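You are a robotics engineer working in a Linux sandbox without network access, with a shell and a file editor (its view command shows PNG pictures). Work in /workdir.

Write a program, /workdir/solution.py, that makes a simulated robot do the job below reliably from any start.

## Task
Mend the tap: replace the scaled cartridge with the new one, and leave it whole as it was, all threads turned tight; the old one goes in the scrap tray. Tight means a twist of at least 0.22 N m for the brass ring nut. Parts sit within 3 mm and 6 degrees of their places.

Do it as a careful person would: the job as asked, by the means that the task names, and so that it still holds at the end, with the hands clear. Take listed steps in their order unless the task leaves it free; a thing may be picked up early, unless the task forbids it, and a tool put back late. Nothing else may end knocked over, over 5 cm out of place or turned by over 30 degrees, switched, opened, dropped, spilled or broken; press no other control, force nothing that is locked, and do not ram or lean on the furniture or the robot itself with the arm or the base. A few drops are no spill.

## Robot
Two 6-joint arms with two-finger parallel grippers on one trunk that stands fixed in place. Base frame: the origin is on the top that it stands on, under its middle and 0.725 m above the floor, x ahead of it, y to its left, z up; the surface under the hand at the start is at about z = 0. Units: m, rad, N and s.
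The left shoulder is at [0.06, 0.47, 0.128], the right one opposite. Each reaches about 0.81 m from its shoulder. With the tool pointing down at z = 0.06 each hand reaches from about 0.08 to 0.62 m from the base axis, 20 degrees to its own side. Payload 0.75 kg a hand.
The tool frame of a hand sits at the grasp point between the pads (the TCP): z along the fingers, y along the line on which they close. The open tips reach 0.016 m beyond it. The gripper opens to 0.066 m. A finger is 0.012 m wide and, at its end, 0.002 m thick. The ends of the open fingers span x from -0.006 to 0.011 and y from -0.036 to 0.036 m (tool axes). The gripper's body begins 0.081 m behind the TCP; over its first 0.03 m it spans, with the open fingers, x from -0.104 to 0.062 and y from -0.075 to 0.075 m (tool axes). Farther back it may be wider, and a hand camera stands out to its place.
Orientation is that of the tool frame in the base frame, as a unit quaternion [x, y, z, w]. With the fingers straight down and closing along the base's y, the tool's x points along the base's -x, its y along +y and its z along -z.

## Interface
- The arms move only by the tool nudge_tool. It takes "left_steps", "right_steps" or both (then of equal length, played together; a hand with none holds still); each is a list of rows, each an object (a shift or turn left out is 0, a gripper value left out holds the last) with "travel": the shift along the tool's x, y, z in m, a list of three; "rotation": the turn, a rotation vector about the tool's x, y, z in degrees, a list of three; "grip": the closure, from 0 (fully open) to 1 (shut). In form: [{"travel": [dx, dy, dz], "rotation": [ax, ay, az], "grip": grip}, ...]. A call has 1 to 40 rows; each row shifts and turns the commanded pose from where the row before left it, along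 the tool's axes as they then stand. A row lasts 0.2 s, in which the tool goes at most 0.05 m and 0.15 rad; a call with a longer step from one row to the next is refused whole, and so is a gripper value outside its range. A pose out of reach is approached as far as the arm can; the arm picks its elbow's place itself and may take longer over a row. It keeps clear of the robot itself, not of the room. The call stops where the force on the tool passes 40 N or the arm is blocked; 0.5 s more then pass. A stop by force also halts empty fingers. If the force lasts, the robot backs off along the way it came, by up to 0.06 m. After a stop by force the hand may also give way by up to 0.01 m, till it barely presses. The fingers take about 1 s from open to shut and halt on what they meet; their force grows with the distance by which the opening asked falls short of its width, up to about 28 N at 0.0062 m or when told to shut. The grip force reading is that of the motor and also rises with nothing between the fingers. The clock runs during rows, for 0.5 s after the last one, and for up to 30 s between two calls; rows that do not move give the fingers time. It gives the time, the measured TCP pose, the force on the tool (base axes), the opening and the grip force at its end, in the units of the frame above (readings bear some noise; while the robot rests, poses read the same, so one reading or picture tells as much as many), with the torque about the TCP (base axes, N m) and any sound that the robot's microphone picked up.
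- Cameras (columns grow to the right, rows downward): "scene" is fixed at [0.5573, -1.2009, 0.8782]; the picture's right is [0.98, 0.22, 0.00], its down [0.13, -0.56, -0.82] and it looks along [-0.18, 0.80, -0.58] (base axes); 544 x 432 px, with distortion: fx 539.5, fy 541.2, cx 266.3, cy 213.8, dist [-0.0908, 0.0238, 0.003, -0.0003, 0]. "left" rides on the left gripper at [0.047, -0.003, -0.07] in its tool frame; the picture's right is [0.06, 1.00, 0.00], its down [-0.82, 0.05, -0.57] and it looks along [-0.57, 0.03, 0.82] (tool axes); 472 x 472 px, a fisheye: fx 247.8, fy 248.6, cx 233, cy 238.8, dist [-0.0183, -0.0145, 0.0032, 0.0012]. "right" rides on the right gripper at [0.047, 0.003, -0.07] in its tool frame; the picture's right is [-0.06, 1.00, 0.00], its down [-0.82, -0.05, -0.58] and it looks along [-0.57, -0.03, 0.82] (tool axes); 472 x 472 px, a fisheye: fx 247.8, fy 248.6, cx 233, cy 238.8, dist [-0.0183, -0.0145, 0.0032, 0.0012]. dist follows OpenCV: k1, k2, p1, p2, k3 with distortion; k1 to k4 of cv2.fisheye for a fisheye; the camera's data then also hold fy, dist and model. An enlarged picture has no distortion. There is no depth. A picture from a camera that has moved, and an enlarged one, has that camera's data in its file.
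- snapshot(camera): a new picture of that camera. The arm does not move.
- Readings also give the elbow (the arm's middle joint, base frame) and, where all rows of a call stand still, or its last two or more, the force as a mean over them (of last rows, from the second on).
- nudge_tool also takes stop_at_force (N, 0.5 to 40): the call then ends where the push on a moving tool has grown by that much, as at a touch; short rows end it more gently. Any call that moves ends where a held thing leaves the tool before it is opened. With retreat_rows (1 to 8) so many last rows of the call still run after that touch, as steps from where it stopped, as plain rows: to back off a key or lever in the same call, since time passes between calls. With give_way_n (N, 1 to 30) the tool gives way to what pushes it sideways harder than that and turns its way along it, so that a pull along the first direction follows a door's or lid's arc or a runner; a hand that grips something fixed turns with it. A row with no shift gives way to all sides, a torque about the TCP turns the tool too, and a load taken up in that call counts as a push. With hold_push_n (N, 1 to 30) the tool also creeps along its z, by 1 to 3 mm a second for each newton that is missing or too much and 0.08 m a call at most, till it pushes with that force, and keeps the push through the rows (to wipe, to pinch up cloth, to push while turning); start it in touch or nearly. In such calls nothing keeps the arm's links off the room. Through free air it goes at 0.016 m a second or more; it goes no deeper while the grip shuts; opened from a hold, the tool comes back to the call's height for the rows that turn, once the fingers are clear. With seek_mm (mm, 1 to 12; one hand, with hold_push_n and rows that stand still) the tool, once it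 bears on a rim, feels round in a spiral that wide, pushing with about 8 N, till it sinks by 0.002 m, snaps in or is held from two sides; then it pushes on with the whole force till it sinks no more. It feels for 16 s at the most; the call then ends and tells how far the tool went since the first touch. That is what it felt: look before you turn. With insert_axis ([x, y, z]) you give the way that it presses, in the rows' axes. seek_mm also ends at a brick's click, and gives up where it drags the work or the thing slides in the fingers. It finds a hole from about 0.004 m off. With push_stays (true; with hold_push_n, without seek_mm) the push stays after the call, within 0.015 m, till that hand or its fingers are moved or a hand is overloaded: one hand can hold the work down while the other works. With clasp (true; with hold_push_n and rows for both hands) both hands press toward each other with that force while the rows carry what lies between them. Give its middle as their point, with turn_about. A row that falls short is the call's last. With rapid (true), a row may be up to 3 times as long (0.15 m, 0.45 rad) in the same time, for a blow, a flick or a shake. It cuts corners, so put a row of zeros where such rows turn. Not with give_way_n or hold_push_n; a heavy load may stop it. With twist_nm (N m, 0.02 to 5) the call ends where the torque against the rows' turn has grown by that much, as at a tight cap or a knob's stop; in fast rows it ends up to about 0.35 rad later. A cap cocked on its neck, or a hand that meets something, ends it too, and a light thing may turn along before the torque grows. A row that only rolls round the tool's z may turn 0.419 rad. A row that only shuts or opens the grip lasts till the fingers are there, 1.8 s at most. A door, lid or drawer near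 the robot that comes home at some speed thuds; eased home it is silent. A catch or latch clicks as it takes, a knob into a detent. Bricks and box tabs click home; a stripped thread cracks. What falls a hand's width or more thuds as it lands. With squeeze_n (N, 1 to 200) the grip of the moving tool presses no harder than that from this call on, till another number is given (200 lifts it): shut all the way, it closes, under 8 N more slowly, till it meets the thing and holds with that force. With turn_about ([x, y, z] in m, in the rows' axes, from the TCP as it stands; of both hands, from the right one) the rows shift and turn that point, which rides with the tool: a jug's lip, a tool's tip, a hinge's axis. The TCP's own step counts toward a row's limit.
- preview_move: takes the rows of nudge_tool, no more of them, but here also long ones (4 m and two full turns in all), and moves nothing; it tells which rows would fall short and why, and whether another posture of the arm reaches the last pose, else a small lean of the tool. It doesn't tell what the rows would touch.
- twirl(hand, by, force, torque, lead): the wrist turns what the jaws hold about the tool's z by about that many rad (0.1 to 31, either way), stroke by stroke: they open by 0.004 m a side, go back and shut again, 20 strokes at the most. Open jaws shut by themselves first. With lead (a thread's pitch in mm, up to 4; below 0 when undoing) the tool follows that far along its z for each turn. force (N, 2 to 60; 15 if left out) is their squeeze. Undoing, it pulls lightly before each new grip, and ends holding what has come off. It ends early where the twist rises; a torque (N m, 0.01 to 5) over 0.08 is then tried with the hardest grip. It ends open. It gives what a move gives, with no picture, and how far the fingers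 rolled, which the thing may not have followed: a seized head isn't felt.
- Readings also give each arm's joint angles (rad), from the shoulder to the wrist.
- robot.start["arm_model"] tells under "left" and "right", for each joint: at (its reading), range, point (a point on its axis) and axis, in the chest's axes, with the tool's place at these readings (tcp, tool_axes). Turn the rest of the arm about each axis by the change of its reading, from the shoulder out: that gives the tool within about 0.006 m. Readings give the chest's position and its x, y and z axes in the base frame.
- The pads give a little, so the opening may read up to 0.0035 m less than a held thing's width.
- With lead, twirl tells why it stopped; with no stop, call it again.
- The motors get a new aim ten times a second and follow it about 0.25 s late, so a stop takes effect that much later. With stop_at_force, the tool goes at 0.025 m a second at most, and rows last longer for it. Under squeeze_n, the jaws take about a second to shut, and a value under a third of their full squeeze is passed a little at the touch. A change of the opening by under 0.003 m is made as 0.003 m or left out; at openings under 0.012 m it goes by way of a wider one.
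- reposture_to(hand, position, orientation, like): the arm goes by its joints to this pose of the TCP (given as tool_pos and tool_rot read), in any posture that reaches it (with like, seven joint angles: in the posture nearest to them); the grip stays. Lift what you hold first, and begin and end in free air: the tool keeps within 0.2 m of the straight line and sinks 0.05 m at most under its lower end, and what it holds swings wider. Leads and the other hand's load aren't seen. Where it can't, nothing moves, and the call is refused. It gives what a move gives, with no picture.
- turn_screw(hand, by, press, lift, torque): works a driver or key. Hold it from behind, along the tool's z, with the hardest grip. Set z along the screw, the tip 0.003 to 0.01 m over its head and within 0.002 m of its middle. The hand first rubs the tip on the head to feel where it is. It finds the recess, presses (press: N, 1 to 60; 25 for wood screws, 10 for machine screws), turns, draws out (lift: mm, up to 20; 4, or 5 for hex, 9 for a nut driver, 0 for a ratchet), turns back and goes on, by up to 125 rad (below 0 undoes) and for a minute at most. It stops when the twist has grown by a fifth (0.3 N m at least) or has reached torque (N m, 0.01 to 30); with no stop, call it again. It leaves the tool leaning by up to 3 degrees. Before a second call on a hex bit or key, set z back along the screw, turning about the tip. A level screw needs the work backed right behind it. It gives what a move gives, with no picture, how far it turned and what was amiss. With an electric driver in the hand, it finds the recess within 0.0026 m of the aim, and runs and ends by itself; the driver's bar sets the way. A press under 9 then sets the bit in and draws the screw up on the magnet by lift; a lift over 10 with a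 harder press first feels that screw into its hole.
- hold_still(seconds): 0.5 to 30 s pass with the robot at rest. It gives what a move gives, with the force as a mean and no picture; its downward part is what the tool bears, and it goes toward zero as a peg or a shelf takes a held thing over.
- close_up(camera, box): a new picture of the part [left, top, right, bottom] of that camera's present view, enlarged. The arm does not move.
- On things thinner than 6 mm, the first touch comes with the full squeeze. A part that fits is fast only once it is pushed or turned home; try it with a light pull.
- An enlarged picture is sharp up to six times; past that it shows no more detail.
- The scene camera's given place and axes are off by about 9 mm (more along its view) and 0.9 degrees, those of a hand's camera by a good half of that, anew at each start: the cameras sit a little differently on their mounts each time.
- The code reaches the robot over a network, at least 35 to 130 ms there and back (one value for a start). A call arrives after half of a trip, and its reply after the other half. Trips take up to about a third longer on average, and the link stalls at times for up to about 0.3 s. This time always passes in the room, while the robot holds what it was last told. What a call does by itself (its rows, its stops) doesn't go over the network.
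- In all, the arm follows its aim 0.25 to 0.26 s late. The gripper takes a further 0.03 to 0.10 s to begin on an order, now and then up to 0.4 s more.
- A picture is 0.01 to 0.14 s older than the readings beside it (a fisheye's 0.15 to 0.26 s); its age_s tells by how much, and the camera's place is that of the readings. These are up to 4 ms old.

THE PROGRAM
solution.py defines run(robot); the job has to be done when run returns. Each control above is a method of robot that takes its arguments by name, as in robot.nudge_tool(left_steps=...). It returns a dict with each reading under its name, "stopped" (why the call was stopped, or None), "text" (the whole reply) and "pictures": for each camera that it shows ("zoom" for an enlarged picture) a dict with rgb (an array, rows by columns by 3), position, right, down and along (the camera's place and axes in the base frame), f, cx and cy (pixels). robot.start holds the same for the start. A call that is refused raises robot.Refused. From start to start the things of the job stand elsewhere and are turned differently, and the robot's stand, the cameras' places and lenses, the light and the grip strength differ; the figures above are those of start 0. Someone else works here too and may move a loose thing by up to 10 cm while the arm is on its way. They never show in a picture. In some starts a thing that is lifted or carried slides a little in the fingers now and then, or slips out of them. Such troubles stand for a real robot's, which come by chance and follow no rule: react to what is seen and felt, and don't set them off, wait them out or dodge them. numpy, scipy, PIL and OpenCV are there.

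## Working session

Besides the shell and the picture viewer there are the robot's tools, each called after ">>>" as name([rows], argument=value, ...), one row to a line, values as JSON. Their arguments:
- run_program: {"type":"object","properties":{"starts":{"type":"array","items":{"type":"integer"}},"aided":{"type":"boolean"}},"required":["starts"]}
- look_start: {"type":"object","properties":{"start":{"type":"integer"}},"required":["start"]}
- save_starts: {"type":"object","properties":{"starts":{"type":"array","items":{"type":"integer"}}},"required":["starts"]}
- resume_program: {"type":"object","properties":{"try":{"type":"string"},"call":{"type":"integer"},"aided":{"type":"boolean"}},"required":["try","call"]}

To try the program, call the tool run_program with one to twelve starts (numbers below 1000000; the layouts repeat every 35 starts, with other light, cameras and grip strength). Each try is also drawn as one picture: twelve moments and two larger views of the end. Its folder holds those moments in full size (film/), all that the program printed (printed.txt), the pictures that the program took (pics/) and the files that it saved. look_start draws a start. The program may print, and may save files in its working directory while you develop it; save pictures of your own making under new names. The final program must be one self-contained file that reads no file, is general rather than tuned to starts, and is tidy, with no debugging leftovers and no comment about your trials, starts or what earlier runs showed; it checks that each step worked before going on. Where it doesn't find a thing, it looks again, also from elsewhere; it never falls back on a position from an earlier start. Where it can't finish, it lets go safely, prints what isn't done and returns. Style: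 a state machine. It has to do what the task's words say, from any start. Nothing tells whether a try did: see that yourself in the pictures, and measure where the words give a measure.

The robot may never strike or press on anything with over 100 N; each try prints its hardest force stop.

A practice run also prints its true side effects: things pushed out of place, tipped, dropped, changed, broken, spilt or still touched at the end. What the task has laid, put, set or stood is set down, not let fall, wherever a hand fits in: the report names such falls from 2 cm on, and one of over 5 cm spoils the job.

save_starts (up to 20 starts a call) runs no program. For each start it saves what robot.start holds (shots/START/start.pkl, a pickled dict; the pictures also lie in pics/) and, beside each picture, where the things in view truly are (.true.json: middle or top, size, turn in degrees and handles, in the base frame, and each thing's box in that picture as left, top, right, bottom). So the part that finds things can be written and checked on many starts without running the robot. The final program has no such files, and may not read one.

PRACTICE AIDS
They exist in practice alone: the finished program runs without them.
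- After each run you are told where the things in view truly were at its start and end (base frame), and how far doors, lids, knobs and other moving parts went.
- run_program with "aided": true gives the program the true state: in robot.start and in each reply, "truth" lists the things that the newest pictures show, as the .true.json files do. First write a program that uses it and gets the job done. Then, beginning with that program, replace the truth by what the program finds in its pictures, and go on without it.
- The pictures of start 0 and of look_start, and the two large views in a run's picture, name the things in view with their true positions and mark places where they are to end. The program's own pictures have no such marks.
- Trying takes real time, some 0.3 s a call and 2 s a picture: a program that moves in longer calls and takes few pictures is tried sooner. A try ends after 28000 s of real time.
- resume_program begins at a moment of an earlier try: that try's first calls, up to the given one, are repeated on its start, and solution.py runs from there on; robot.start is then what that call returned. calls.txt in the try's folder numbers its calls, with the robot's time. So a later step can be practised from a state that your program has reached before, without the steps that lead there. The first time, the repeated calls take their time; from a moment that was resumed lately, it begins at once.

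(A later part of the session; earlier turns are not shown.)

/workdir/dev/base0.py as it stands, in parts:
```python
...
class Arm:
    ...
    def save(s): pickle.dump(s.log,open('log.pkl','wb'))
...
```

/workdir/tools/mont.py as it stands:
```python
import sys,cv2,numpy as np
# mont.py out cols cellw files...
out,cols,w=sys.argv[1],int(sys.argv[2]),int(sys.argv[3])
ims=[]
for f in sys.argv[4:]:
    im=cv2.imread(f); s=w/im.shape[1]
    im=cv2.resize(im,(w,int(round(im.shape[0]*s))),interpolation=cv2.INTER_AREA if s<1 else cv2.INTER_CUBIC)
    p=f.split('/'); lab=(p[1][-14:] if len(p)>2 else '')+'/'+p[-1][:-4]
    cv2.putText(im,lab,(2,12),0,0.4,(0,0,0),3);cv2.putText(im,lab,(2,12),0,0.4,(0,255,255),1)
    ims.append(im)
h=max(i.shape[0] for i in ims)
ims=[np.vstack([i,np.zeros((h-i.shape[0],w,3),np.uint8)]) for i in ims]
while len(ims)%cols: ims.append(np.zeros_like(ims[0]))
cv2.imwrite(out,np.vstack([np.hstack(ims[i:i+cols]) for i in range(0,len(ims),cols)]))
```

>>> run_program(starts=[90,91,92,93,94,95,96,97,98,99], aided=true)

```text
start 90: the program ran to its end; ended at 1244 s after 817 calls; force stops 0; side effects: none; picture: runs/044_start90/film.png
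truly, at the start (base frame, m): mixer tap body middle [0.334, -0.348, 0.06], turned -21.0 degrees; new cartridge middle [0.379, -0.154, 0.044], turned 11.0 degrees; chrome dome middle [0.345, -0.319, 0.109], turned -21.0 degrees; tap lever middle [0.336, -0.344, 0.133], turned -21.0 degrees; scrap tray top [0.165, -0.164, 0.016], turned -98.0 degrees; utility room door lever middle [0.416, 0.479, 0.296], turned to -0.0 degrees (shut 0.0, open 40.0); plumbing board middle [0.359, -0.271, 0.006], turned -48.0 degrees; utility room door middle [0.613, 0.69, 0.274], turned to 88.0 degrees (shut 0.0, open 100.0); scrap tray middle [0.165, -0.164, 0.025], turned -98.0 degrees; tap leaflet middle [0.547, -0.053, 0.133], turned -46.0 degrees
truly, at the end (base frame, m): mixer tap body middle [0.334, -0.348, 0.06], turned -21.0 degrees; new cartridge middle [0.345, -0.318, 0.105], turned -5.0 degrees; chrome dome middle [0.345, -0.318, 0.109], turned -19.0 degrees; tap lever middle [0.336, -0.344, 0.133], turned -20.0 degrees; scaled cartridge middle [0.164, -0.165, 0.048], turned 20.0 degrees; scrap tray top [0.165, -0.163, 0.016], turned -98.0 degrees; utility room door lever middle [0.416, 0.479, 0.296], turned to -0.0 degrees (shut 0.0, open 40.0); plumbing board middle [0.359, -0.27, 0.006], turned -48.0 degrees; scrap tray middle [0.165, -0.163, 0.025], turned -98.0 degrees; utility room door middle [0.613, 0.69, 0.274], turned to 88.0 degrees (shut 0.0, open 100.0); tap leaflet middle [0.547, -0.053, 0.133], turned -46.0 degrees
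truly, parts that move: utility room door lever turns from 0 (shut) to 40 (open) degrees: -0 at the start, -0 to -0 on the way, -0 at the end; utility room door turns from 0 (shut) to 100 (open) degrees: 88 at the start, 88 to 88 on the way, 88 at the end
The tap is mended, and the scaled cartridge is in the scrap tray.

start 91: the program ran to its end; ended at 1163 s after 767 calls; force stops 0; side effects: none; picture: runs/044_start91/film.png
truly, at the start (base frame, m): mixer tap body middle [0.301, -0.079, 0.06], turned -49.0 degrees; new cartridge middle [0.348, 0.114, 0.044], turned 84.0 degrees; chrome dome middle [0.325, -0.058, 0.109], turned -49.0 degrees; tap lever middle [0.305, -0.075, 0.133], turned -49.0 degrees; scrap tray top [0.2, 0.155, 0.016], turned -81.0 degrees; scrap tray middle [0.2, 0.155, 0.025], turned -81.0 degrees; plumbing board middle [0.292, -0.001, 0.006], turned -88.0 degrees; tap leaflet middle [0.584, -0.101, 0.133], turned -92.0 degrees
truly, at the end (base frame, m): mixer tap body middle [0.301, -0.079, 0.06], turned -49.0 degrees; new cartridge middle [0.325, -0.058, 0.105], turned 76.0 degrees; chrome dome middle [0.325, -0.058, 0.109], turned -43.0 degrees; tap lever middle [0.304, -0.076, 0.133], turned -48.0 degrees; scaled cartridge middle [0.2, 0.15, 0.048], turned -25.0 degrees; scrap tray top [0.2, 0.154, 0.016], turned -81.0 degrees; plumbing board middle [0.292, -0.001, 0.006], turned -88.0 degrees; tap leaflet middle [0.584, -0.101, 0.133], turned -92.0 degrees; scrap tray middle [0.2, 0.154, 0.025], turned -81.0 degrees
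The tap is mended, and the scaled cartridge is in the scrap tray.

start 92: the program ran to its end; ended at 1220 s after 766 calls; force stops 0; side effects: none; picture: runs/044_start92/film.png
truly, at the start (base frame, m): mixer tap body middle [0.336, -0.251, 0.06], turned -40.0 degrees; new cartridge middle [0.267, -0.088, 0.044], turned -106.0 degrees; chrome dome middle [0.357, -0.227, 0.109], turned -40.0 degrees; tap lever middle [0.339, -0.247, 0.133], turned -40.0 degrees; scrap tray top [0.119, -0.118, 0.016], turned -49.0 degrees; utility room door lever middle [0.416, 0.479, 0.296], turned to -0.0 degrees (shut 0.0, open 40.0); plumbing board middle [0.321, -0.273, 0.006], turned -49.0 degrees; utility room door middle [0.613, 0.69, 0.274], turned to 88.0 degrees (shut 0.0, open 100.0); scrap tray middle [0.119, -0.118, 0.025], turned -49.0 degrees
truly, at the end (base frame, m): mixer tap body middle [0.336, -0.251, 0.06], turned -40.0 degrees; chrome dome middle [0.357, -0.226, 0.109], turned -36.0 degrees; tap lever middle [0.339, -0.247, 0.133], turned -40.0 degrees; scaled cartridge middle [0.12, -0.12, 0.048], turned 2.0 degrees; scrap tray top [0.119, -0.118, 0.016], turned -49.0 degrees; utility room door lever middle [0.416, 0.479, 0.296], turned to -0.0 degrees (shut 0.0, open 40.0); plumbing board middle [0.321, -0.273, 0.006], turned -49.0 degrees; tap leaflet middle [0.499, -0.04, 0.133], turned -46.0 degrees; scrap tray middle [0.119, -0.118, 0.025], turned -49.0 degrees; utility room door middle [0.613, 0.69, 0.274], turned to 88.0 degrees (shut 0.0, open 100.0)
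truly, parts that move: utility room door lever turns from 0 (shut) to 40 (open) degrees: -0 at the start, -0 to -0 on the way, -0 at the end; utility room door turns from 0 (shut) to 100 (open) degrees: 88 at the start, 88 to 88 on the way, 88 at the end
The tap is mended, and the scaled cartridge is in the scrap tray.

start 93: the program ran to its end; ended at 1144 s after 749 calls; force stops 0; side effects: none; picture: runs/044_start93/film.png
truly, at the start (base frame, m): mixer tap body middle [0.306, -0.281, 0.06], turned -55.0 degrees; new cartridge middle [0.238, -0.175, 0.044], turned -42.0 degrees; chrome dome middle [0.332, -0.262, 0.109], turned -55.0 degrees; tap lever middle [0.31, -0.278, 0.133], turned -55.0 degrees; scrap tray top [0.122, -0.138, 0.016], turned -42.0 degrees; utility room door lever middle [0.416, 0.479, 0.296], turned to -0.0 degrees (shut 0.0, open 40.0); plumbing board middle [0.341, -0.268, 0.006], turned -42.0 degrees; utility room door middle [0.613, 0.69, 0.274], turned to 88.0 degrees (shut 0.0, open 100.0); scrap tray middle [0.122, -0.138, 0.025], turned -42.0 degrees
truly, at the end (base frame, m): mixer tap body middle [0.306, -0.281, 0.06], turned -55.0 degrees; chrome dome middle [0.331, -0.263, 0.109], turned -57.0 degrees; tap lever middle [0.309, -0.279, 0.133], turned -54.0 degrees; scaled cartridge middle [0.123, -0.136, 0.048], turned -13.0 degrees; scrap tray top [0.122, -0.138, 0.016], turned -42.0 degrees; utility room door lever middle [0.416, 0.479, 0.296], turned to -0.0 degrees (shut 0.0, open 40.0); plumbing board middle [0.341, -0.269, 0.006], turned -42.0 degrees; scrap tray middle [0.122, -0.138, 0.025], turned -42.0 degrees; utility room door middle [0.613, 0.69, 0.274], turned to 88.0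 degrees (shut 0.0, open 100.0); tap leaflet middle [0.476, 0.022, 0.133], turned -45.0 degrees
truly, parts that move: utility room door lever turns from 0 (shut) to 40 (open) degrees: -0 at the start, -0 to -0 on the way, -0 at the end; utility room door turns from 0 (shut) to 100 (open) degrees: 88 at the start, 88 to 88 on the way, 88 at the end
The tap is mended, and the scaled cartridge is in the scrap tray.

start 94: the program ran to its end; ended at 1127 s after 719 calls; force stops 0; side effects: none; picture: runs/044_start94/film.png
truly, at the start (base frame, m): mixer tap body middle [0.349, -0.302, 0.06], turned 14.0 degrees; new cartridge middle [0.25, -0.167, 0.044], turned -31.0 degrees; chrome dome middle [0.342, -0.271, 0.109], turned 14.0 degrees; tap lever middle [0.348, -0.298, 0.133], turned 14.0 degrees; scrap tray top [0.112, -0.115, 0.016], turned -44.0 degrees; utility room door lever middle [0.416, 0.479, 0.296], turned to -0.0 degrees (shut 0.0, open 40.0); plumbing board middle [0.327, -0.253, 0.006], turned -44.0 degrees; utility room door middle [0.613, 0.69, 0.274], turned to 88.0 degrees (shut 0.0, open 100.0); scrap tray middle [0.112, -0.115, 0.025], turned -44.0 degrees
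truly, at the end (base frame, m): mixer tap body middle [0.349, -0.302, 0.06], turned 14.0 degrees; new cartridge middle [0.342, -0.272, 0.105], turned -54.0 degrees; chrome dome middle [0.342, -0.272, 0.109], turned 15.0 degrees; tap lever middle [0.348, -0.298, 0.133], turned 13.0 degrees; scaled cartridge middle [0.112, -0.115, 0.048], turned 61.0 degrees; scrap tray top [0.113, -0.115, 0.016], turned -44.0 degrees; utility room door lever middle [0.416, 0.479, 0.296], turned to -0.0 degrees (shut 0.0, open 40.0); plumbing board middle [0.327, -0.253, 0.006], turned -44.0 degrees; utility room door middle [0.613, 0.69, 0.274], turned to 88.0 degrees (shut 0.0, open 100.0); scrap tray middle [0.113, -0.115, 0.025], turned -44.0 degrees; tap leaflet middle [0.566, -0.094, 0.133], turned -48.0 degrees
truly, parts that move: utility room door lever turns from 0 (shut) to 40 (open) degrees: -0 at the start, -0 to -0 on the way, -0 at the end; utility room door turns from 0 (shut) to 100 (open) degrees: 88 at the start, 88 to 88 on the way, 88 at the end
The tap is mended, and the scaled cartridge is in the scrap tray.

start 95: the program ran to its end; ended at 1200 s after 755 calls; force stops 0; side effects: none; picture: runs/044_start95/film.png
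truly, at the start (base frame, m): mixer tap body middle [0.274, -0.17, 0.06], turned -73.0 degrees; new cartridge middle [0.346, 0.054, 0.044], turned -7.0 degrees; chrome dome middle [0.304, -0.16, 0.109], turned -73.0 degrees; tap lever middle [0.278, -0.168, 0.133], turned -73.0 degrees; scrap tray top [0.196, 0.035, 0.016], turned 91.0 degrees; plumbing board middle [0.302, -0.072, 0.006], turned -90.0 degrees; tap leaflet middle [0.595, -0.023, 0.133], turned -88.0 degrees
truly, at the end (base frame, m): mixer tap body middle [0.274, -0.17, 0.06], turned -73.0 degrees; new cartridge middle [0.304, -0.161, 0.105], turned -18.0 degrees; chrome dome middle [0.304, -0.161, 0.109], turned -76.0 degrees; tap lever middle [0.278, -0.169, 0.133], turned -72.0 degrees; scaled cartridge middle [0.198, 0.035, 0.048], turned -50.0 degrees; scrap tray top [0.196, 0.035, 0.016], turned 91.0 degrees; plumbing board middle [0.302, -0.072, 0.006], turned -90.0 degrees; scrap tray middle [0.196, 0.035, 0.025], turned 91.0 degrees; tap leaflet middle [0.595, -0.023, 0.133], turned -88.0 degrees
The tap is mended, and the scaled cartridge is in the scrap tray.

start 96: the program ran to its end; ended at 1201 s after 751 calls; force stops 0; side effects: none; picture: runs/044_start96/film.png
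truly, at the start (base frame, m): mixer tap body middle [0.359, -0.338, 0.06], turned -46.0 degrees; new cartridge middle [0.266, -0.192, 0.044], turned -51.0 degrees; chrome dome middle [0.381, -0.316, 0.109], turned -46.0 degrees; tap lever middle [0.362, -0.335, 0.133], turned -46.0 degrees; scrap tray top [0.11, -0.103, 0.016], turned -45.0 degrees; utility room door lever middle [0.416, 0.479, 0.296], turned to -0.0 degrees (shut 0.0, open 40.0); plumbing board middle [0.322, -0.246, 0.006], turned -45.0 degrees; utility room door middle [0.613, 0.69, 0.274], turned to 88.0 degrees (shut 0.0, open 100.0)
truly, at the end (base frame, m): mixer tap body middle [0.358, -0.339, 0.06], turned -46.0 degrees; new cartridge middle [0.38, -0.317, 0.105], turned -79.0 degrees; chrome dome middle [0.38, -0.317, 0.109], turned -49.0 degrees; tap lever middle [0.361, -0.336, 0.133], turned -46.0 degrees; scaled cartridge middle [0.111, -0.101, 0.048], turned 9.0 degrees; scrap tray top [0.11, -0.103, 0.016], turned -45.0 degrees; utility room door lever middle [0.416, 0.479, 0.296], turned to -0.0 degrees (shut 0.0, open 40.0); plumbing board middle [0.321, -0.246, 0.006], turned -45.0 degrees; utility room door middle [0.613, 0.69, 0.274], turned to 88.0 degrees (shut 0.0, open 100.0); tap leaflet middle [0.526, -0.039, 0.133], turned -46.0 degrees; scrap tray middle [0.11, -0.103, 0.025], turned -45.0 degrees
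truly, parts that move: utility room door lever turns from 0 (shut) to 40 (open) degrees: -0 at the start, -0 to -0 on the way, -0 at the end; utility room door turns from 0 (shut) to 100 (open) degrees: 88 at the start, 88 to 88 on the way, 88 at the end
The tap is mended, and the scaled cartridge is in the scrap tray.

start 97: the program ran to its end; ended at 1166 s after 782 calls; force stops 0; side effects: none; picture: runs/044_start97/film.png
truly, at the start (base frame, m): mixer tap body middle [0.191, -0.034, 0.06], turned -93.0 degrees; new cartridge middle [0.318, 0.092, 0.044], turned 128.0 degrees; chrome dome middle [0.222, -0.036, 0.109], turned -93.0 degrees; tap lever middle [0.195, -0.034, 0.133], turned -93.0 degrees; scrap tray top [0.182, 0.169, 0.016], turned -117.0 degrees; scrap tray middle [0.182, 0.169, 0.025], turned -117.0 degrees; plumbing board middle [0.281, -0.013, 0.006], turned -85.0 degrees; tap leaflet middle [0.579, -0.078, 0.133], turned -90.0 degrees
truly, at the end (base frame, m): mixer tap body middle [0.191, -0.035, 0.06], turned -93.0 degrees; new cartridge middle [0.222, -0.037, 0.105], turned 130.0 degrees; chrome dome middle [0.222, -0.037, 0.109], turned -105.0 degrees; tap lever middle [0.196, -0.036, 0.133], turned -93.0 degrees; scaled cartridge middle [0.182, 0.165, 0.048], turned -91.0 degrees; scrap tray top [0.182, 0.168, 0.016], turned -117.0 degrees; plumbing board middle [0.281, -0.013, 0.006], turned -85.0 degrees; scrap tray middle [0.182, 0.168, 0.025], turned -117.0 degrees; tap leaflet middle [0.579, -0.078, 0.133], turned -90.0 degrees
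The tap is mended, and the scaled cartridge is in the scrap tray.

start 98: the program ran to its end; ended at 1198 s after 779 calls; force stops 0; side effects: none; picture: runs/044_start98/film.png
truly, at the start (base frame, m): mixer tap body middle [0.324, -0.064, 0.06], turned -87.0 degrees; new cartridge middle [0.369, 0.103, 0.044], turned -36.0 degrees; chrome dome middle [0.356, -0.063, 0.109], turned -87.0 degrees; tap lever middle [0.329, -0.064, 0.133], turned -87.0 degrees; scrap tray top [0.216, 0.134, 0.016], turned -68.0 degrees; scrap tray middle [0.216, 0.134, 0.025], turned -68.0 degrees; plumbing board middle [0.294, -0.075, 0.006], turned -84.0 degrees; tap leaflet middle [0.595, -0.043, 0.133], turned -91.0 degrees
truly, at the end (base frame, m): mixer tap body middle [0.324, -0.065, 0.06], turned -87.0 degrees; new cartridge middle [0.356, -0.064, 0.105], turned -62.0 degrees; chrome dome middle [0.356, -0.064, 0.109], turned -84.0 degrees; tap lever middle [0.329, -0.065, 0.133], turned -87.0 degrees; scaled cartridge middle [0.217, 0.132, 0.048], turned -68.0 degrees; scrap tray top [0.216, 0.133, 0.016], turned -68.0 degrees; plumbing board middle [0.294, -0.075, 0.006], turned -84.0 degrees; tap leaflet middle [0.595, -0.043, 0.133], turned -91.0 degrees; scrap tray middle [0.216, 0.133, 0.025], turned -68.0 degrees
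The tap is mended, and the scaled cartridge is in the scrap tray.

start 99: the program ran to its end; ended at 1163 s after 761 calls; force stops 0; side effects: none; picture: runs/044_start99/film.png
truly, at the start (base frame, m): mixer tap body middle [0.272, -0.204, 0.06], turned -43.0 degrees; new cartridge middle [0.356, -0.01, 0.044], turned 38.0 degrees; chrome dome middle [0.293, -0.181, 0.109], turned -43.0 degrees; tap lever middle [0.275, -0.201, 0.133], turned -43.0 degrees; scrap tray top [0.256, 0.073, 0.016], turned -89.0 degrees; plumbing board middle [0.312, -0.175, 0.006], turned -89.0 degrees; tap leaflet middle [0.6, -0.167, 0.133], turned -90.0 degrees
truly, at the end (base frame, m): mixer tap body middle [0.271, -0.205, 0.06], turned -43.0 degrees; new cartridge middle [0.293, -0.181, 0.105], turned 32.0 degrees; chrome dome middle [0.293, -0.181, 0.109], turned -45.0 degrees; tap lever middle [0.274, -0.201, 0.133], turned -43.0 degrees; scaled cartridge middle [0.259, 0.071, 0.048], turned -26.0 degrees; scrap tray top [0.256, 0.073, 0.016], turned -89.0 degrees; plumbing board middle [0.312, -0.176, 0.006], turned -89.0 degrees; tap leaflet middle [0.6, -0.167, 0.133], turned -90.0 degrees; scrap tray middle [0.256, 0.073, 0.025], turned -89.0 degrees
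The tap is mended, and the scaled cartridge is in the scrap tray.
```

```bash
cd /workdir; tools/sm 044 | cut -c1-170; grep -h TIGHT runs/044_*/log.txt | cut -c1-170
```

```text
== 90 True grip 33.3 -50:55; 
68 TROUBLE stopped in row 6 (right hand): the held thing left the tool; the commanded pose is now th
== 91 True grip 29.5 -48:50; 
577 TROUBLE the chrome dome was not where it had been gap 0.0659
== 92 True grip 33.0 -51:51; 
346 TROUBLE the new cartridge was not where it had been gap 0.0657
400 SEEK -> [-0.1 -0.1 74 ]
464 SEEK -> [0.2 -0.1 100.3]
640 SEEK -> [0.5 0.4 97.8]
== 93 True grip 29.8 -53:55; 
462 SEEK -> [0.3 0.1 102.2]
== 94 True grip 32.6 -51:60; 
== 95 True grip 29.0 -51:53; 
630 SEEK -> [0.1 0.6 97.6]
718 SEEK -> [0.4 -0.4 121.4]
== 96 True grip 33.2 -50:48; 
463 SEEK -> [0 0.1 101.4]
== 97 True grip 32.0 -50:49; 
660 SEEK -> [-1.6 -0 99.7]
== 98 True grip 32.9 -47:62; 
== 99 True grip 32.9 -48:51; 
467 SEEK -> [0.2 0.6 101 ]
530 TIGHT True foot 99.0 grip 33.3 gap 0.0473 150:8 149:8 150:6 -149:-4 -150:-8 -149:-7 -51:-7 -50:55
563 TIGHT True foot 99.0 grip 29.5 gap 0.0474 151:9 151:10 151:12 -148:-9 -147:-9 -147:-10 -49:-1 -48:50
587 TIGHT True foot 99.0 grip 33.0 gap 0.0468 150:10 150:9 150:8 -149:-8 -149:-8 -149:-7 -52:-10 -51:51
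579 TIGHT True foot 99.0 grip 29.8 gap 0.0474 149:8 149:6 149:9 -150:-9 -150:-8 -150:-8 -53:-9 -53:55
555 TIGHT True foot 99.0 grip 32.6 gap 0.0474 148:10 148:4 148:8 -151:-11 -151:-10 -151:-11 -51:-10 -51:60
572 TIGHT True foot 99.0 grip 29.0 gap 0.0474 150:4 150:9 150:5 -149:-8 -149:-6 -149:-6 -51:-6 -51:53
582 TIGHT True foot 99.0 grip 33.2 gap 0.0473 150:8 150:11 150:10 -149:-7 -149:-8 -149:-8 -50:-10 -50:48
612 TIGHT True foot 99.0 grip 32.0 gap 0.0473 149:10 149:9 149:8 -149:-11 -149:-11 -150:-10 -50:-11 -50:49
600 TIGHT True foot 99.0 grip 32.9 gap 0.0474 152:9 152:12 152:6 -147:-11 -147:-10 -147:-10 -47:-11 -47:62
582 TIGHT True foot 99.0 grip 32.9 gap 0.0473 154:10 153:8 153:6 -146:-8 -146:-6 -146:-6 -49:-7 -48:51
```

View /workdir/runs/044_start97/film.png

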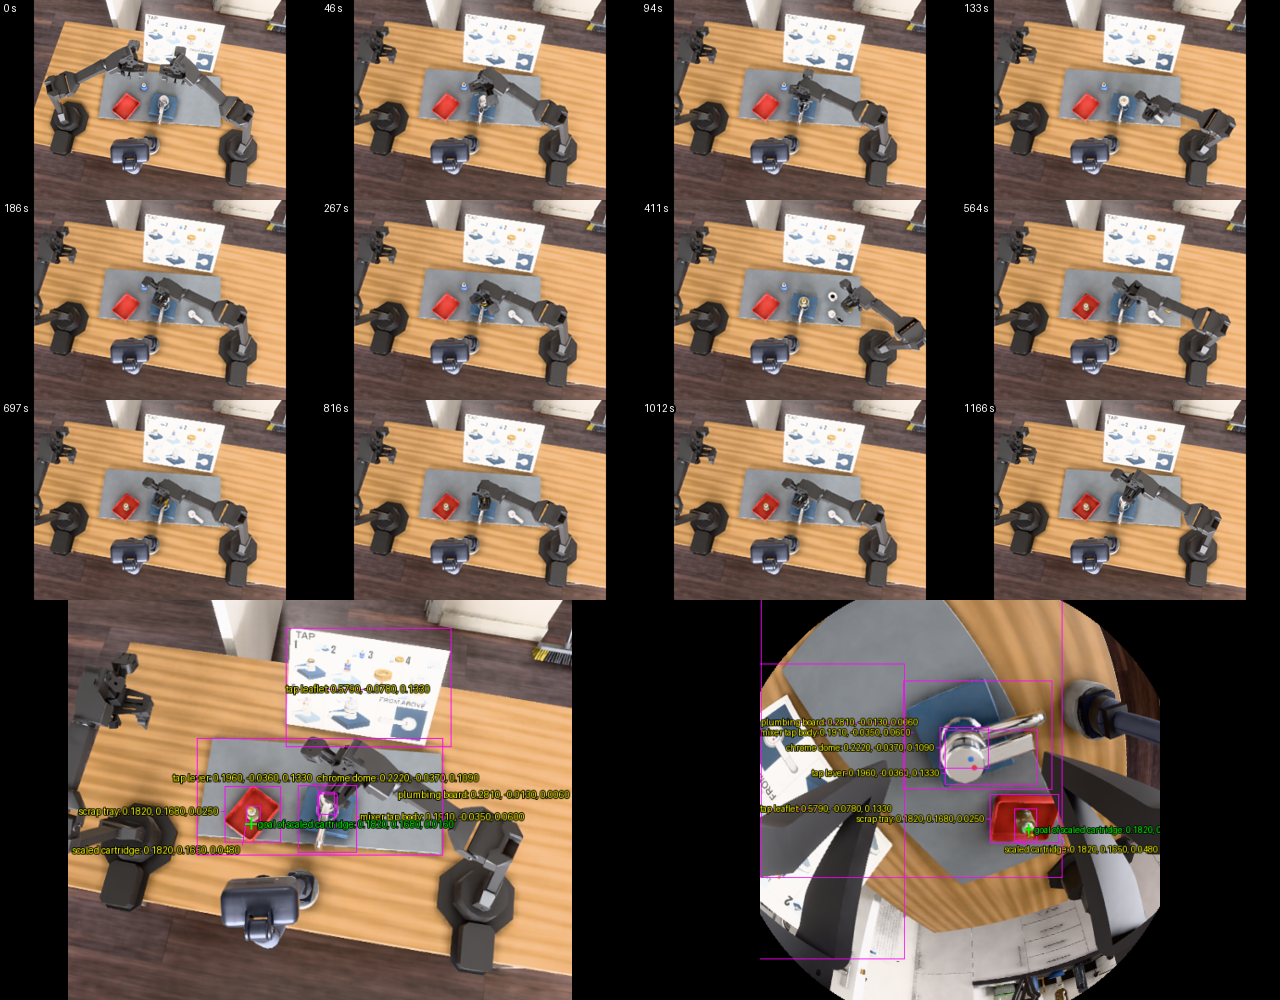

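```bash
cd /workdir && ls pics | head -30; ls runs/044_start97 runs/044_start97/film; python - <<'E'
from PIL import Image
import glob
f=sorted(glob.glob('/workdir/runs/044_start97/film/*.png'))[0]
im=Image.open(f); print(im.size)
E
ls runs | head -30
```

```text
a.png
m0.png
m1.png
m2.png
runs/044_start97:
calls.txt
film
film.png
log.txt
pics
printed.txt
solution.py
trace.pkl
views.pkl

runs/044_start97/film:
00_0s.png
01_46s.png
02_94s.png
03_133s.png
04_186s.png
05_267s.png
06_411s.png
07_564s.png
08_697s.png
09_816s.png
10_1012s.png
11_1166s.png
(640, 400)
003_start14
003_start8
004_start14
004_start8
005_start8
006_start0
006_start24
006_start27
006_start8
007_start0
007_start8
007_start9
008_start8
009_start8
010_start8
011_start8
012_start9
013_start9
014_start9
015_start9
016_start9
017_start9
018_start9
019_start9
020_start1
020_start12
020_start2
020_start21
020_start3
020_start5
```

```bash
cd /workdir && ls runs/003_start8/pics runs/004_start8/pics | grep png | head -40; python tools/mont.py pics/a.png 4 400 $(ls runs/003_start8/pics/*zoom*.png | head -8)
```

```text
ls: cannot access 'runs/003_start8/pics': No such file or directory
ls: cannot access 'runs/004_start8/pics': No such file or directory
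ls: cannot access 'runs/003_start8/pics/*zoom*.png': No such file or directory
Traceback (most recent call last):
  File "/workdir/tools/mont.py", line 11, in <module>
    h=max(i.shape[0] for i in ims)
ValueError: max() iterable argument is empty
```

View /workdir/pics/a.png

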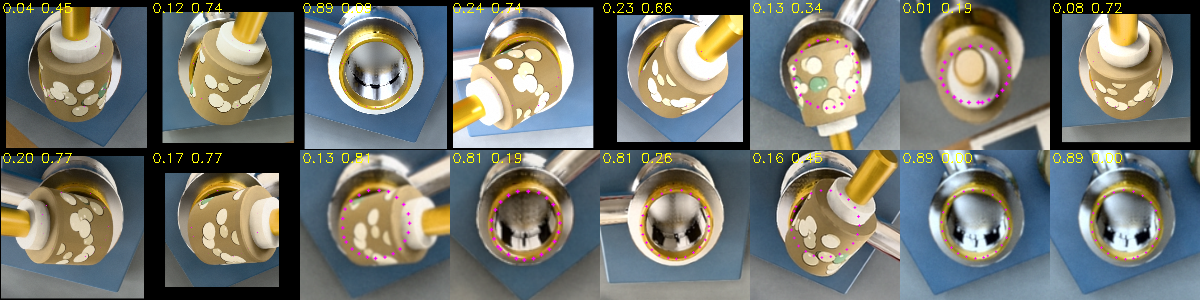

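```bash
cd /workdir && ls runs/044_start98/pics | grep png | head -24; python - <<'E'
from PIL import Image
im=Image.open('/workdir/runs/044_start97/film/11_1166s.png').crop((270,20,490,180)).resize((1100,800),Image.LANCZOS); im.save('/workdir/pics/leaf.png')
E
python tools/mont.py pics/leaf2.png 3 472 $(ls runs/044_start98/pics/*right*.png | head -9)
```

```text
000_left.png
000_right.png
000_scene.png
004_right.png
006_right.png
007_zoom.png
009_zoom.png
012_zoom.png
014_zoom.png
017_zoom.png
019_zoom.png
021_zoom.png
024_zoom.png
026_zoom.png
029_zoom.png
031_zoom.png
032_right.png
035_right.png
036_zoom.png
039_right.png
041_right.png
044_right.png
046_right.png
051_zoom.png
```

View /workdir/pics/leaf.png

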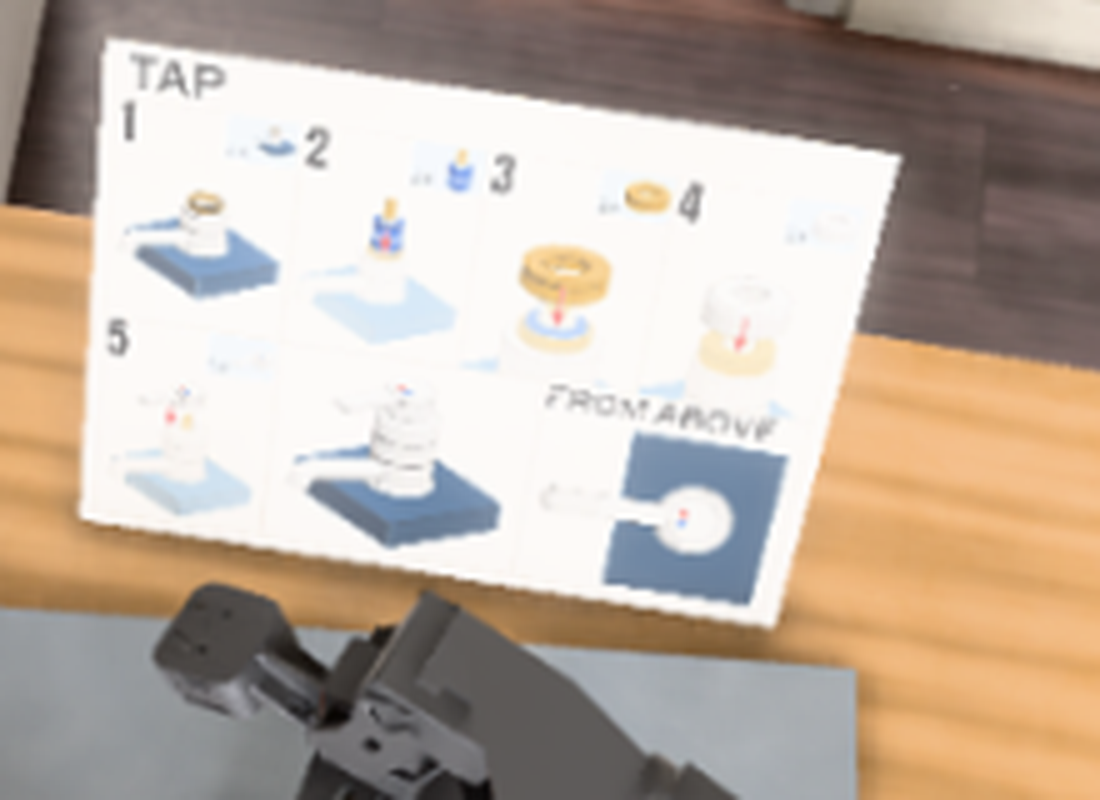

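```bash
cd /workdir && tools/mk final && tools/lint; grep -n -E "open\(|pickle|truth|log\(|print\(" solution.py; wc -l solution.py; md5sum solution.py; df -h /workdir | tail -1
```

```text
290:    return np.log((rgb[..., top] + 8) / (rgb[..., bottom] + 8))
739:    shades = blur(np.log(view.rgb + 30), soft)
761:        steps = norm(gaussian_filter1d(np.log(colours + 30), 2.0, axis=1, order=1, mode="nearest"), axis=-1)
1117:        odd = norm(np.log((top.rgb + 20) / (around + 20)), axis=-1)
1223:            shade = np.log((blur(top.rgb, 0.7) + 8) / (self.grey + 8))
1732:        print("The tap is mended, and the scaled cartridge is in the scrap tray.")
1756:        print(f"Not done: the step '{state.__name__.replace('_', ' ')}' and all after it, because {trouble}.")
1870 solution.py
b3267b33abbe1c22ae1cbbe0dbf8cd29  solution.py
/dev/vda        252G  7.5G   74G  10% /
```

>>> run_program(starts=[102,103,104,105,106,107,108,109,110,111,112,113])

```text
start 102: the program ran to its end; ended at 1202 s after 789 calls; force stops 0; side effects: none; picture: runs/045_start102/film.png
truly, at the start (base frame, m): mixer tap body middle [0.266, -0.139, 0.06], turned -72.0 degrees; new cartridge middle [0.376, 0.112, 0.044], turned -120.0 degrees; chrome dome middle [0.296, -0.13, 0.109], turned -72.0 degrees; tap lever middle [0.27, -0.138, 0.133], turned -72.0 degrees; scrap tray top [0.217, 0.059, 0.016], turned -175.0 degrees; plumbing board middle [0.306, -0.07, 0.006], turned -89.0 degrees; tap leaflet middle [0.595, -0.084, 0.133], turned -92.0 degrees; scrap tray middle [0.217, 0.059, 0.025], turned -175.0 degrees
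truly, at the end (base frame, m): mixer tap body middle [0.265, -0.14, 0.06], turned -72.0 degrees; new cartridge middle [0.295, -0.13, 0.105], turned -129.0 degrees; chrome dome middle [0.295, -0.13, 0.109], turned -73.0 degrees; tap lever middle [0.27, -0.139, 0.133], turned -72.0 degrees; scaled cartridge middle [0.219, 0.057, 0.048], turned -53.0 degrees; scrap tray top [0.217, 0.058, 0.016], turned -175.0 degrees; plumbing board middle [0.306, -0.071, 0.006], turned -89.0 degrees; scrap tray middle [0.217, 0.058, 0.025], turned -175.0 degrees; tap leaflet middle [0.595, -0.084, 0.133], turned -92.0 degrees
The tap is mended, and the scaled cartridge is in the scrap tray.

start 103: the program ran to its end; ended at 1123 s after 760 calls; force stops 0; side effects: none; picture: runs/045_start103/film.png
truly, at the start (base frame, m): mixer tap body middle [0.364, -0.348, 0.06], turned -66.0 degrees; new cartridge middle [0.304, -0.085, 0.044], turned 74.0 degrees; chrome dome middle [0.393, -0.335, 0.109], turned -66.0 degrees; tap lever middle [0.368, -0.346, 0.133], turned -66.0 degrees; scrap tray top [0.122, -0.113, 0.016], turned -44.0 degrees; utility room door lever middle [0.416, 0.479, 0.296], turned to -0.0 degrees (shut 0.0, open 40.0); plumbing board middle [0.335, -0.252, 0.006], turned -44.0 degrees; utility room door middle [0.613, 0.69, 0.274], turned to 88.0 degrees (shut 0.0, open 100.0)
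truly, at the end (base frame, m): mixer tap body middle [0.363, -0.348, 0.06], turned -66.0 degrees; new cartridge middle [0.392, -0.335, 0.105], turned 38.0 degrees; chrome dome middle [0.392, -0.335, 0.109], turned -64.0 degrees; tap lever middle [0.368, -0.346, 0.133], turned -66.0 degrees; scaled cartridge middle [0.124, -0.113, 0.048], turned -6.0 degrees; scrap tray top [0.122, -0.113, 0.016], turned -44.0 degrees; utility room door lever middle [0.416, 0.479, 0.296], turned to -0.0 degrees (shut 0.0, open 40.0); plumbing board middle [0.335, -0.252, 0.006], turned -44.0 degrees; utility room door middle [0.613, 0.69, 0.274], turned to 88.0 degrees (shut 0.0, open 100.0); tap leaflet middle [0.533, -0.071, 0.133], turned -45.0 degrees; scrap tray middle [0.122, -0.113, 0.025], turned -44.0 degrees
truly, parts that move: utility room door lever turns from 0 (shut) to 40 (open) degrees: -0 at the start, -0 to -0 on the way, -0 at the end; utility room door turns from 0 (shut) to 100 (open) degrees: 88 at the start, 88 to 88 on the way, 88 at the end
The tap is mended, and the scaled cartridge is in the scrap tray.

start 104: the program ran to its end; ended at 1140 s after 738 calls; force stops 0; side effects: none; picture: runs/045_start104/film.png
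truly, at the start (base frame, m): mixer tap body middle [0.261, -0.147, 0.06], turned -116.0 degrees; new cartridge middle [0.354, 0.043, 0.044], turned -168.0 degrees; chrome dome middle [0.289, -0.161, 0.109], turned -116.0 degrees; tap lever middle [0.265, -0.149, 0.133], turned -116.0 degrees; scrap tray top [0.236, 0.108, 0.016], turned -20.0 degrees; scrap tray middle [0.236, 0.108, 0.025], turned -20.0 degrees; plumbing board middle [0.302, -0.053, 0.006], turned -87.0 degrees; tap leaflet middle [0.597, -0.028, 0.133], turned -92.0 degrees
truly, at the end (base frame, m): mixer tap body middle [0.26, -0.147, 0.06], turned -116.0 degrees; new cartridge middle [0.289, -0.161, 0.105], turned -175.0 degrees; chrome dome middle [0.289, -0.161, 0.109], turned -113.0 degrees; tap lever middle [0.265, -0.149, 0.133], turned -116.0 degrees; scaled cartridge middle [0.237, 0.105, 0.048], turned -97.0 degrees; scrap tray top [0.236, 0.108, 0.016], turned -20.0 degrees; plumbing board middle [0.302, -0.053, 0.006], turned -87.0 degrees; scrap tray middle [0.236, 0.108, 0.025], turned -20.0 degrees; tap leaflet middle [0.597, -0.028, 0.133], turned -92.0 degrees
The tap is mended, and the scaled cartridge is in the scrap tray.

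start 105: the program ran to its end; ended at 1182 s after 745 calls; force stops 0; side effects: none; picture: runs/045_start105/film.png
truly, at the start (base frame, m): mixer tap body middle [0.397, -0.315, 0.06], turned -90.0 degrees; new cartridge middle [0.294, -0.113, 0.044], turned 10.0 degrees; chrome dome middle [0.429, -0.316, 0.109], turned -90.0 degrees; tap lever middle [0.402, -0.315, 0.133], turned -90.0 degrees; scrap tray top [0.122, -0.102, 0.016], turned -46.0 degrees; utility room door lever middle [0.416, 0.479, 0.296], turned to -0.0 degrees (shut 0.0, open 40.0); plumbing board middle [0.331, -0.248, 0.006], turned -46.0 degrees; utility room door middle [0.613, 0.69, 0.274], turned to 88.0 degrees (shut 0.0, open 100.0); scrap tray middle [0.122, -0.102, 0.025], turned -46.0 degrees
truly, at the end (base frame, m): mixer tap body middle [0.397, -0.316, 0.06], turned -90.0 degrees; new cartridge middle [0.428, -0.316, 0.105], turned -25.0 degrees; chrome dome middle [0.428, -0.316, 0.109], turned -82.0 degrees; tap lever middle [0.401, -0.316, 0.133], turned -88.0 degrees; scaled cartridge middle [0.122, -0.101, 0.048], turned -32.0 degrees; scrap tray top [0.122, -0.102, 0.016], turned -46.0 degrees; utility room door lever middle [0.416, 0.479, 0.296], turned to -0.0 degrees (shut 0.0, open 40.0); plumbing board middle [0.331, -0.248, 0.006], turned -46.0 degrees; utility room door middle [0.613, 0.69, 0.274], turned to 88.0 degrees (shut 0.0, open 100.0); tap leaflet middle [0.541, -0.052, 0.133], turned -45.0 degrees; scrap tray middle [0.122, -0.102, 0.025], turned -46.0 degrees
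truly, parts that move: utility room door lever turns from 0 (shut) to 40 (open) degrees: -0 at the start, -0 to -0 on the way, -0 at the end; utility room door turns from 0 (shut) to 100 (open) degrees: 88 at the start, 88 to 88 on the way, 88 at the end
The tap is mended, and the scaled cartridge is in the scrap tray.

start 106: the program ran to its end; ended at 1067 s after 725 calls; force stops 0; side effects: none; picture: runs/045_start106/film.png
truly, at the start (base frame, m): mixer tap body middle [0.293, -0.267, 0.06], turned -36.0 degrees; new cartridge middle [0.23, -0.156, 0.044], turned 83.0 degrees; chrome dome middle [0.311, -0.241, 0.109], turned -36.0 degrees; tap lever middle [0.295, -0.263, 0.133], turned -36.0 degrees; scrap tray top [0.092, -0.119, 0.016], turned -45.0 degrees; utility room door lever middle [0.416, 0.479, 0.296], turned to -0.0 degrees (shut 0.0, open 40.0); plumbing board middle [0.306, -0.259, 0.006], turned -45.0 degrees; utility room door middle [0.613, 0.69, 0.274], turned to 88.0 degrees (shut 0.0, open 100.0); scrap tray middle [0.092, -0.119, 0.025], turned -45.0 degrees; tap leaflet middle [0.462, -0.026, 0.133], turned -47.0 degrees
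truly, at the end (base frame, m): mixer tap body middle [0.292, -0.267, 0.06], turned -36.0 degrees; chrome dome middle [0.311, -0.241, 0.109], turned -35.0 degrees; tap lever middle [0.295, -0.263, 0.133], turned -36.0 degrees; scaled cartridge middle [0.093, -0.118, 0.048], turned 5.0 degrees; scrap tray top [0.092, -0.119, 0.016], turned -45.0 degrees; utility room door lever middle [0.416, 0.479, 0.296], turned to -0.0 degrees (shut 0.0, open 40.0); plumbing board middle [0.305, -0.259, 0.006], turned -45.0 degrees; scrap tray middle [0.092, -0.119, 0.025], turned -45.0 degrees; utility room door middle [0.613, 0.69, 0.274], turned to 88.0 degrees (shut 0.0, open 100.0); tap leaflet middle [0.462, -0.026, 0.133], turned -47.0 degrees
truly, parts that move: utility room door lever turns from 0 (shut) to 40 (open) degrees: -0 at the start, -0 to -0 on the way, -0 at the end; utility room door turns from 0 (shut) to 100 (open) degrees: 88 at the start, 88 to 88 on the way, 88 at the end
The tap is mended, and the scaled cartridge is in the scrap tray.

start 107: the program ran to its end; ended at 1138 s after 729 calls; force stops 0; side effects: none; picture: runs/045_start107/film.png
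truly, at the start (base frame, m): mixer tap body middle [0.255, -0.222, 0.06], turned -92.0 degrees; new cartridge middle [0.365, 0.022, 0.044], turned -145.0 degrees; chrome dome middle [0.286, -0.223, 0.109], turned -92.0 degrees; tap lever middle [0.259, -0.222, 0.133], turned -92.0 degrees; scrap tray top [0.238, 0.063, 0.016], turned -87.0 degrees; plumbing board middle [0.301, -0.184, 0.006], turned -87.0 degrees; tap leaflet middle [0.587, -0.138, 0.133], turned -89.0 degrees
truly, at the end (base frame, m): mixer tap body middle [0.254, -0.222, 0.06], turned -92.0 degrees; new cartridge middle [0.286, -0.223, 0.105], turned -156.0 degrees; chrome dome middle [0.286, -0.223, 0.109], turned -89.0 degrees; tap lever middle [0.259, -0.223, 0.133], turned -91.0 degrees; scaled cartridge middle [0.239, 0.061, 0.048], turned -71.0 degrees; scrap tray top [0.238, 0.063, 0.016], turned -87.0 degrees; plumbing board middle [0.3, -0.184, 0.006], turned -87.0 degrees; tap leaflet middle [0.587, -0.138, 0.133], turned -89.0 degrees; scrap tray middle [0.238, 0.063, 0.025], turned -87.0 degrees
The tap is mended, and the scaled cartridge is in the scrap tray.

start 108: the program ran to its end; ended at 1057 s after 725 calls; force stops 0; side effects: none; picture: runs/045_start108/film.png
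truly, at the start (base frame, m): mixer tap body middle [0.333, -0.292, 0.06], turned -31.0 degrees; new cartridge middle [0.239, -0.12, 0.044], turned 62.0 degrees; chrome dome middle [0.349, -0.265, 0.109], turned -31.0 degrees; tap lever middle [0.335, -0.288, 0.133], turned -31.0 degrees; scrap tray top [0.127, -0.18, 0.016], turned -40.0 degrees; utility room door lever middle [0.416, 0.479, 0.296], turned to -0.0 degrees (shut 0.0, open 40.0); plumbing board middle [0.351, -0.303, 0.006], turned -40.0 degrees; utility room door middle [0.613, 0.69, 0.274], turned to 88.0 degrees (shut 0.0, open 100.0)
truly, at the end (base frame, m): mixer tap body middle [0.333, -0.293, 0.06], turned -31.0 degrees; chrome dome middle [0.349, -0.266, 0.109], turned -33.0 degrees; tap lever middle [0.335, -0.289, 0.133], turned -31.0 degrees; scaled cartridge middle [0.128, -0.18, 0.048], turned 11.0 degrees; scrap tray top [0.127, -0.181, 0.016], turned -40.0 degrees; utility room door lever middle [0.416, 0.479, 0.296], turned to -0.0 degrees (shut 0.0, open 40.0); plumbing board middle [0.35, -0.303, 0.006], turned -40.0 degrees; scrap tray middle [0.127, -0.181, 0.025], turned -40.0 degrees; utility room door middle [0.613, 0.69, 0.274], turned to 88.0 degrees (shut 0.0, open 100.0); tap leaflet middle [0.534, -0.048, 0.133], turned -44.0 degrees
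truly, parts that move: utility room door lever turns from 0 (shut) to 40 (open) degrees: -0 at the start, -0 to -0 on the way, -0 at the end; utility room door turns from 0 (shut) to 100 (open) degrees: 88 at the start, 88 to 88 on the way, 88 at the end
The tap is mended, and the scaled cartridge is in the scrap tray.

start 109: the program ran to its end; ended at 1109 s after 727 calls; force stops 0; side effects: none; picture: runs/045_start109/film.png
truly, at the start (base frame, m): mixer tap body middle [0.243, -0.137, 0.06], turned -91.0 degrees; new cartridge middle [0.28, 0.03, 0.044], turned 42.0 degrees; chrome dome middle [0.275, -0.138, 0.109], turned -91.0 degrees; tap lever middle [0.248, -0.137, 0.133], turned -91.0 degrees; scrap tray top [0.19, 0.126, 0.016], turned -178.0 degrees; plumbing board middle [0.276, -0.053, 0.006], turned -89.0 degrees; tap leaflet middle [0.55, -0.12, 0.133], turned -90.0 degrees
truly, at the end (base frame, m): mixer tap body middle [0.243, -0.138, 0.06], turned -91.0 degrees; new cartridge middle [0.274, -0.139, 0.105], turned 33.0 degrees; chrome dome middle [0.274, -0.138, 0.109], turned -89.0 degrees; tap lever middle [0.247, -0.138, 0.133], turned -90.0 degrees; scaled cartridge middle [0.192, 0.124, 0.048], turned -70.0 degrees; scrap tray top [0.19, 0.125, 0.016], turned -178.0 degrees; plumbing board middle [0.276, -0.054, 0.006], turned -89.0 degrees; tap leaflet middle [0.55, -0.12, 0.133], turned -90.0 degrees; scrap tray middle [0.19, 0.125, 0.025], turned -178.0 degrees
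The tap is mended, and the scaled cartridge is in the scrap tray.

start 110: the program ran to its end; ended at 1160 s after 778 calls; force stops 0; side effects: none; picture: runs/045_start110/film.png
truly, at the start (base frame, m): mixer tap body middle [0.286, -0.053, 0.06], turned -124.0 degrees; new cartridge middle [0.351, 0.123, 0.044], turned 178.0 degrees; chrome dome middle [0.312, -0.071, 0.109], turned -124.0 degrees; tap lever middle [0.29, -0.056, 0.133], turned -124.0 degrees; scrap tray top [0.233, 0.157, 0.016], turned -109.0 degrees; scrap tray middle [0.233, 0.157, 0.025], turned -109.0 degrees; plumbing board middle [0.308, -0.004, 0.006], turned -89.0 degrees; tap leaflet middle [0.6, 0.04, 0.133], turned -89.0 degrees
truly, at the end (base frame, m): mixer tap body middle [0.285, -0.054, 0.06], turned -124.0 degrees; new cartridge middle [0.311, -0.072, 0.105], turned 171.0 degrees; chrome dome middle [0.311, -0.072, 0.109], turned -125.0 degrees; tap lever middle [0.289, -0.057, 0.133], turned -123.0 degrees; scaled cartridge middle [0.234, 0.151, 0.048], turned -108.0 degrees; scrap tray top [0.233, 0.157, 0.016], turned -109.0 degrees; plumbing board middle [0.308, -0.005, 0.006], turned -89.0 degrees; scrap tray middle [0.233, 0.157, 0.025], turned -109.0 degrees; tap leaflet middle [0.6, 0.04, 0.133], turned -89.0 degrees
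The tap is mended, and the scaled cartridge is in the scrap tray.

start 111: the program ran to its end; ended at 1221 s after 780 calls; force stops 0; side effects: none; picture: runs/045_start111/film.png
truly, at the start (base frame, m): mixer tap body middle [0.301, -0.2, 0.06], turned -86.0 degrees; new cartridge middle [0.353, -0.03, 0.044], turned 20.0 degrees; chrome dome middle [0.332, -0.197, 0.109], turned -86.0 degrees; tap lever middle [0.305, -0.199, 0.133], turned -86.0 degrees; scrap tray top [0.229, 0.07, 0.016], turned -86.0 degrees; plumbing board middle [0.297, -0.176, 0.006], turned -86.0 degrees; tap leaflet middle [0.587, -0.159, 0.133], turned -91.0 degrees
truly, at the end (base frame, m): mixer tap body middle [0.301, -0.2, 0.06], turned -86.0 degrees; new cartridge middle [0.332, -0.198, 0.105], turned 8.0 degrees; chrome dome middle [0.332, -0.198, 0.109], turned -89.0 degrees; tap lever middle [0.305, -0.2, 0.133], turned -86.0 degrees; scaled cartridge middle [0.231, 0.068, 0.048], turned -56.0 degrees; scrap tray top [0.229, 0.07, 0.016], turned -86.0 degrees; plumbing board middle [0.297, -0.176, 0.006], turned -86.0 degrees; tap leaflet middle [0.587, -0.159, 0.133], turned -91.0 degrees; scrap tray middle [0.229, 0.07, 0.025], turned -86.0 degrees
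The tap is mended, and the scaled cartridge is in the scrap tray.

start 112: the program ran to its end; ended at 1131 s after 735 calls; force stops 0; side effects: none; picture: runs/045_start112/film.png
truly, at the start (base frame, m): mixer tap body middle [0.349, -0.387, 0.06], turned -17.0 degrees; new cartridge middle [0.247, -0.1, 0.044], turned 133.0 degrees; chrome dome middle [0.358, -0.356, 0.109], turned -17.0 degrees; tap lever middle [0.35, -0.382, 0.133], turned -17.0 degrees; scrap tray top [0.122, -0.164, 0.016], turned -39.0 degrees; utility room door lever middle [0.416, 0.479, 0.296], turned to -0.0 degrees (shut 0.0, open 40.0); plumbing board middle [0.347, -0.284, 0.006], turned -39.0 degrees; utility room door middle [0.613, 0.69, 0.274], turned to 88.0 degrees (shut 0.0, open 100.0)
truly, at the end (base frame, m): mixer tap body middle [0.349, -0.387, 0.06], turned -17.0 degrees; chrome dome middle [0.358, -0.356, 0.109], turned -22.0 degrees; tap lever middle [0.35, -0.382, 0.133], turned -16.0 degrees; scaled cartridge middle [0.122, -0.163, 0.048], turned 42.0 degrees; scrap tray top [0.122, -0.164, 0.016], turned -39.0 degrees; utility room door lever middle [0.416, 0.479, 0.296], turned to -0.0 degrees (shut 0.0, open 40.0); plumbing board middle [0.346, -0.284, 0.006], turned -39.0 degrees; utility room door middle [0.613, 0.69, 0.274], turned to 88.0 degrees (shut 0.0, open 100.0); scrap tray middle [0.122, -0.164, 0.025], turned -39.0 degrees
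truly, parts that move: utility room door lever turns from 0 (shut) to 40 (open) degrees: -0 at the start, -0 to -0 on the way, -0 at the end; utility room door turns from 0 (shut) to 100 (open) degrees: 88 at the start, 88 to 88 on the way, 88 at the end
The tap is mended, and the scaled cartridge is in the scrap tray.

start 113: the program ran to its end; ended at 1170 s after 761 calls; force stops 0; side effects: none; picture: runs/045_start113/film.png
truly, at the start (base frame, m): mixer tap body middle [0.323, -0.103, 0.06], turned -108.0 degrees; new cartridge middle [0.346, 0.07, 0.044], turned -173.0 degrees; chrome dome middle [0.353, -0.112, 0.109], turned -108.0 degrees; tap lever middle [0.327, -0.104, 0.133], turned -108.0 degrees; scrap tray top [0.215, 0.108, 0.016], turned -91.0 degrees; plumbing board middle [0.309, -0.079, 0.006], turned -88.0 degrees; tap leaflet middle [0.587, -0.065, 0.133], turned -90.0 degrees; scrap tray middle [0.215, 0.108, 0.025], turned -91.0 degrees
truly, at the end (base frame, m): mixer tap body middle [0.322, -0.103, 0.06], turned -108.0 degrees; new cartridge middle [0.352, -0.113, 0.105], turned 176.0 degrees; chrome dome middle [0.352, -0.113, 0.109], turned -114.0 degrees; tap lever middle [0.327, -0.105, 0.133], turned -107.0 degrees; scaled cartridge middle [0.218, 0.104, 0.048], turned -84.0 degrees; scrap tray top [0.215, 0.107, 0.016], turned -91.0 degrees; plumbing board middle [0.309, -0.08, 0.006], turned -88.0 degrees; tap leaflet middle [0.587, -0.065, 0.133], turned -90.0 degrees; scrap tray middle [0.215, 0.107, 0.025], turned -91.0 degrees
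The tap is mended, and the scaled cartridge is in the scrap tray.
```

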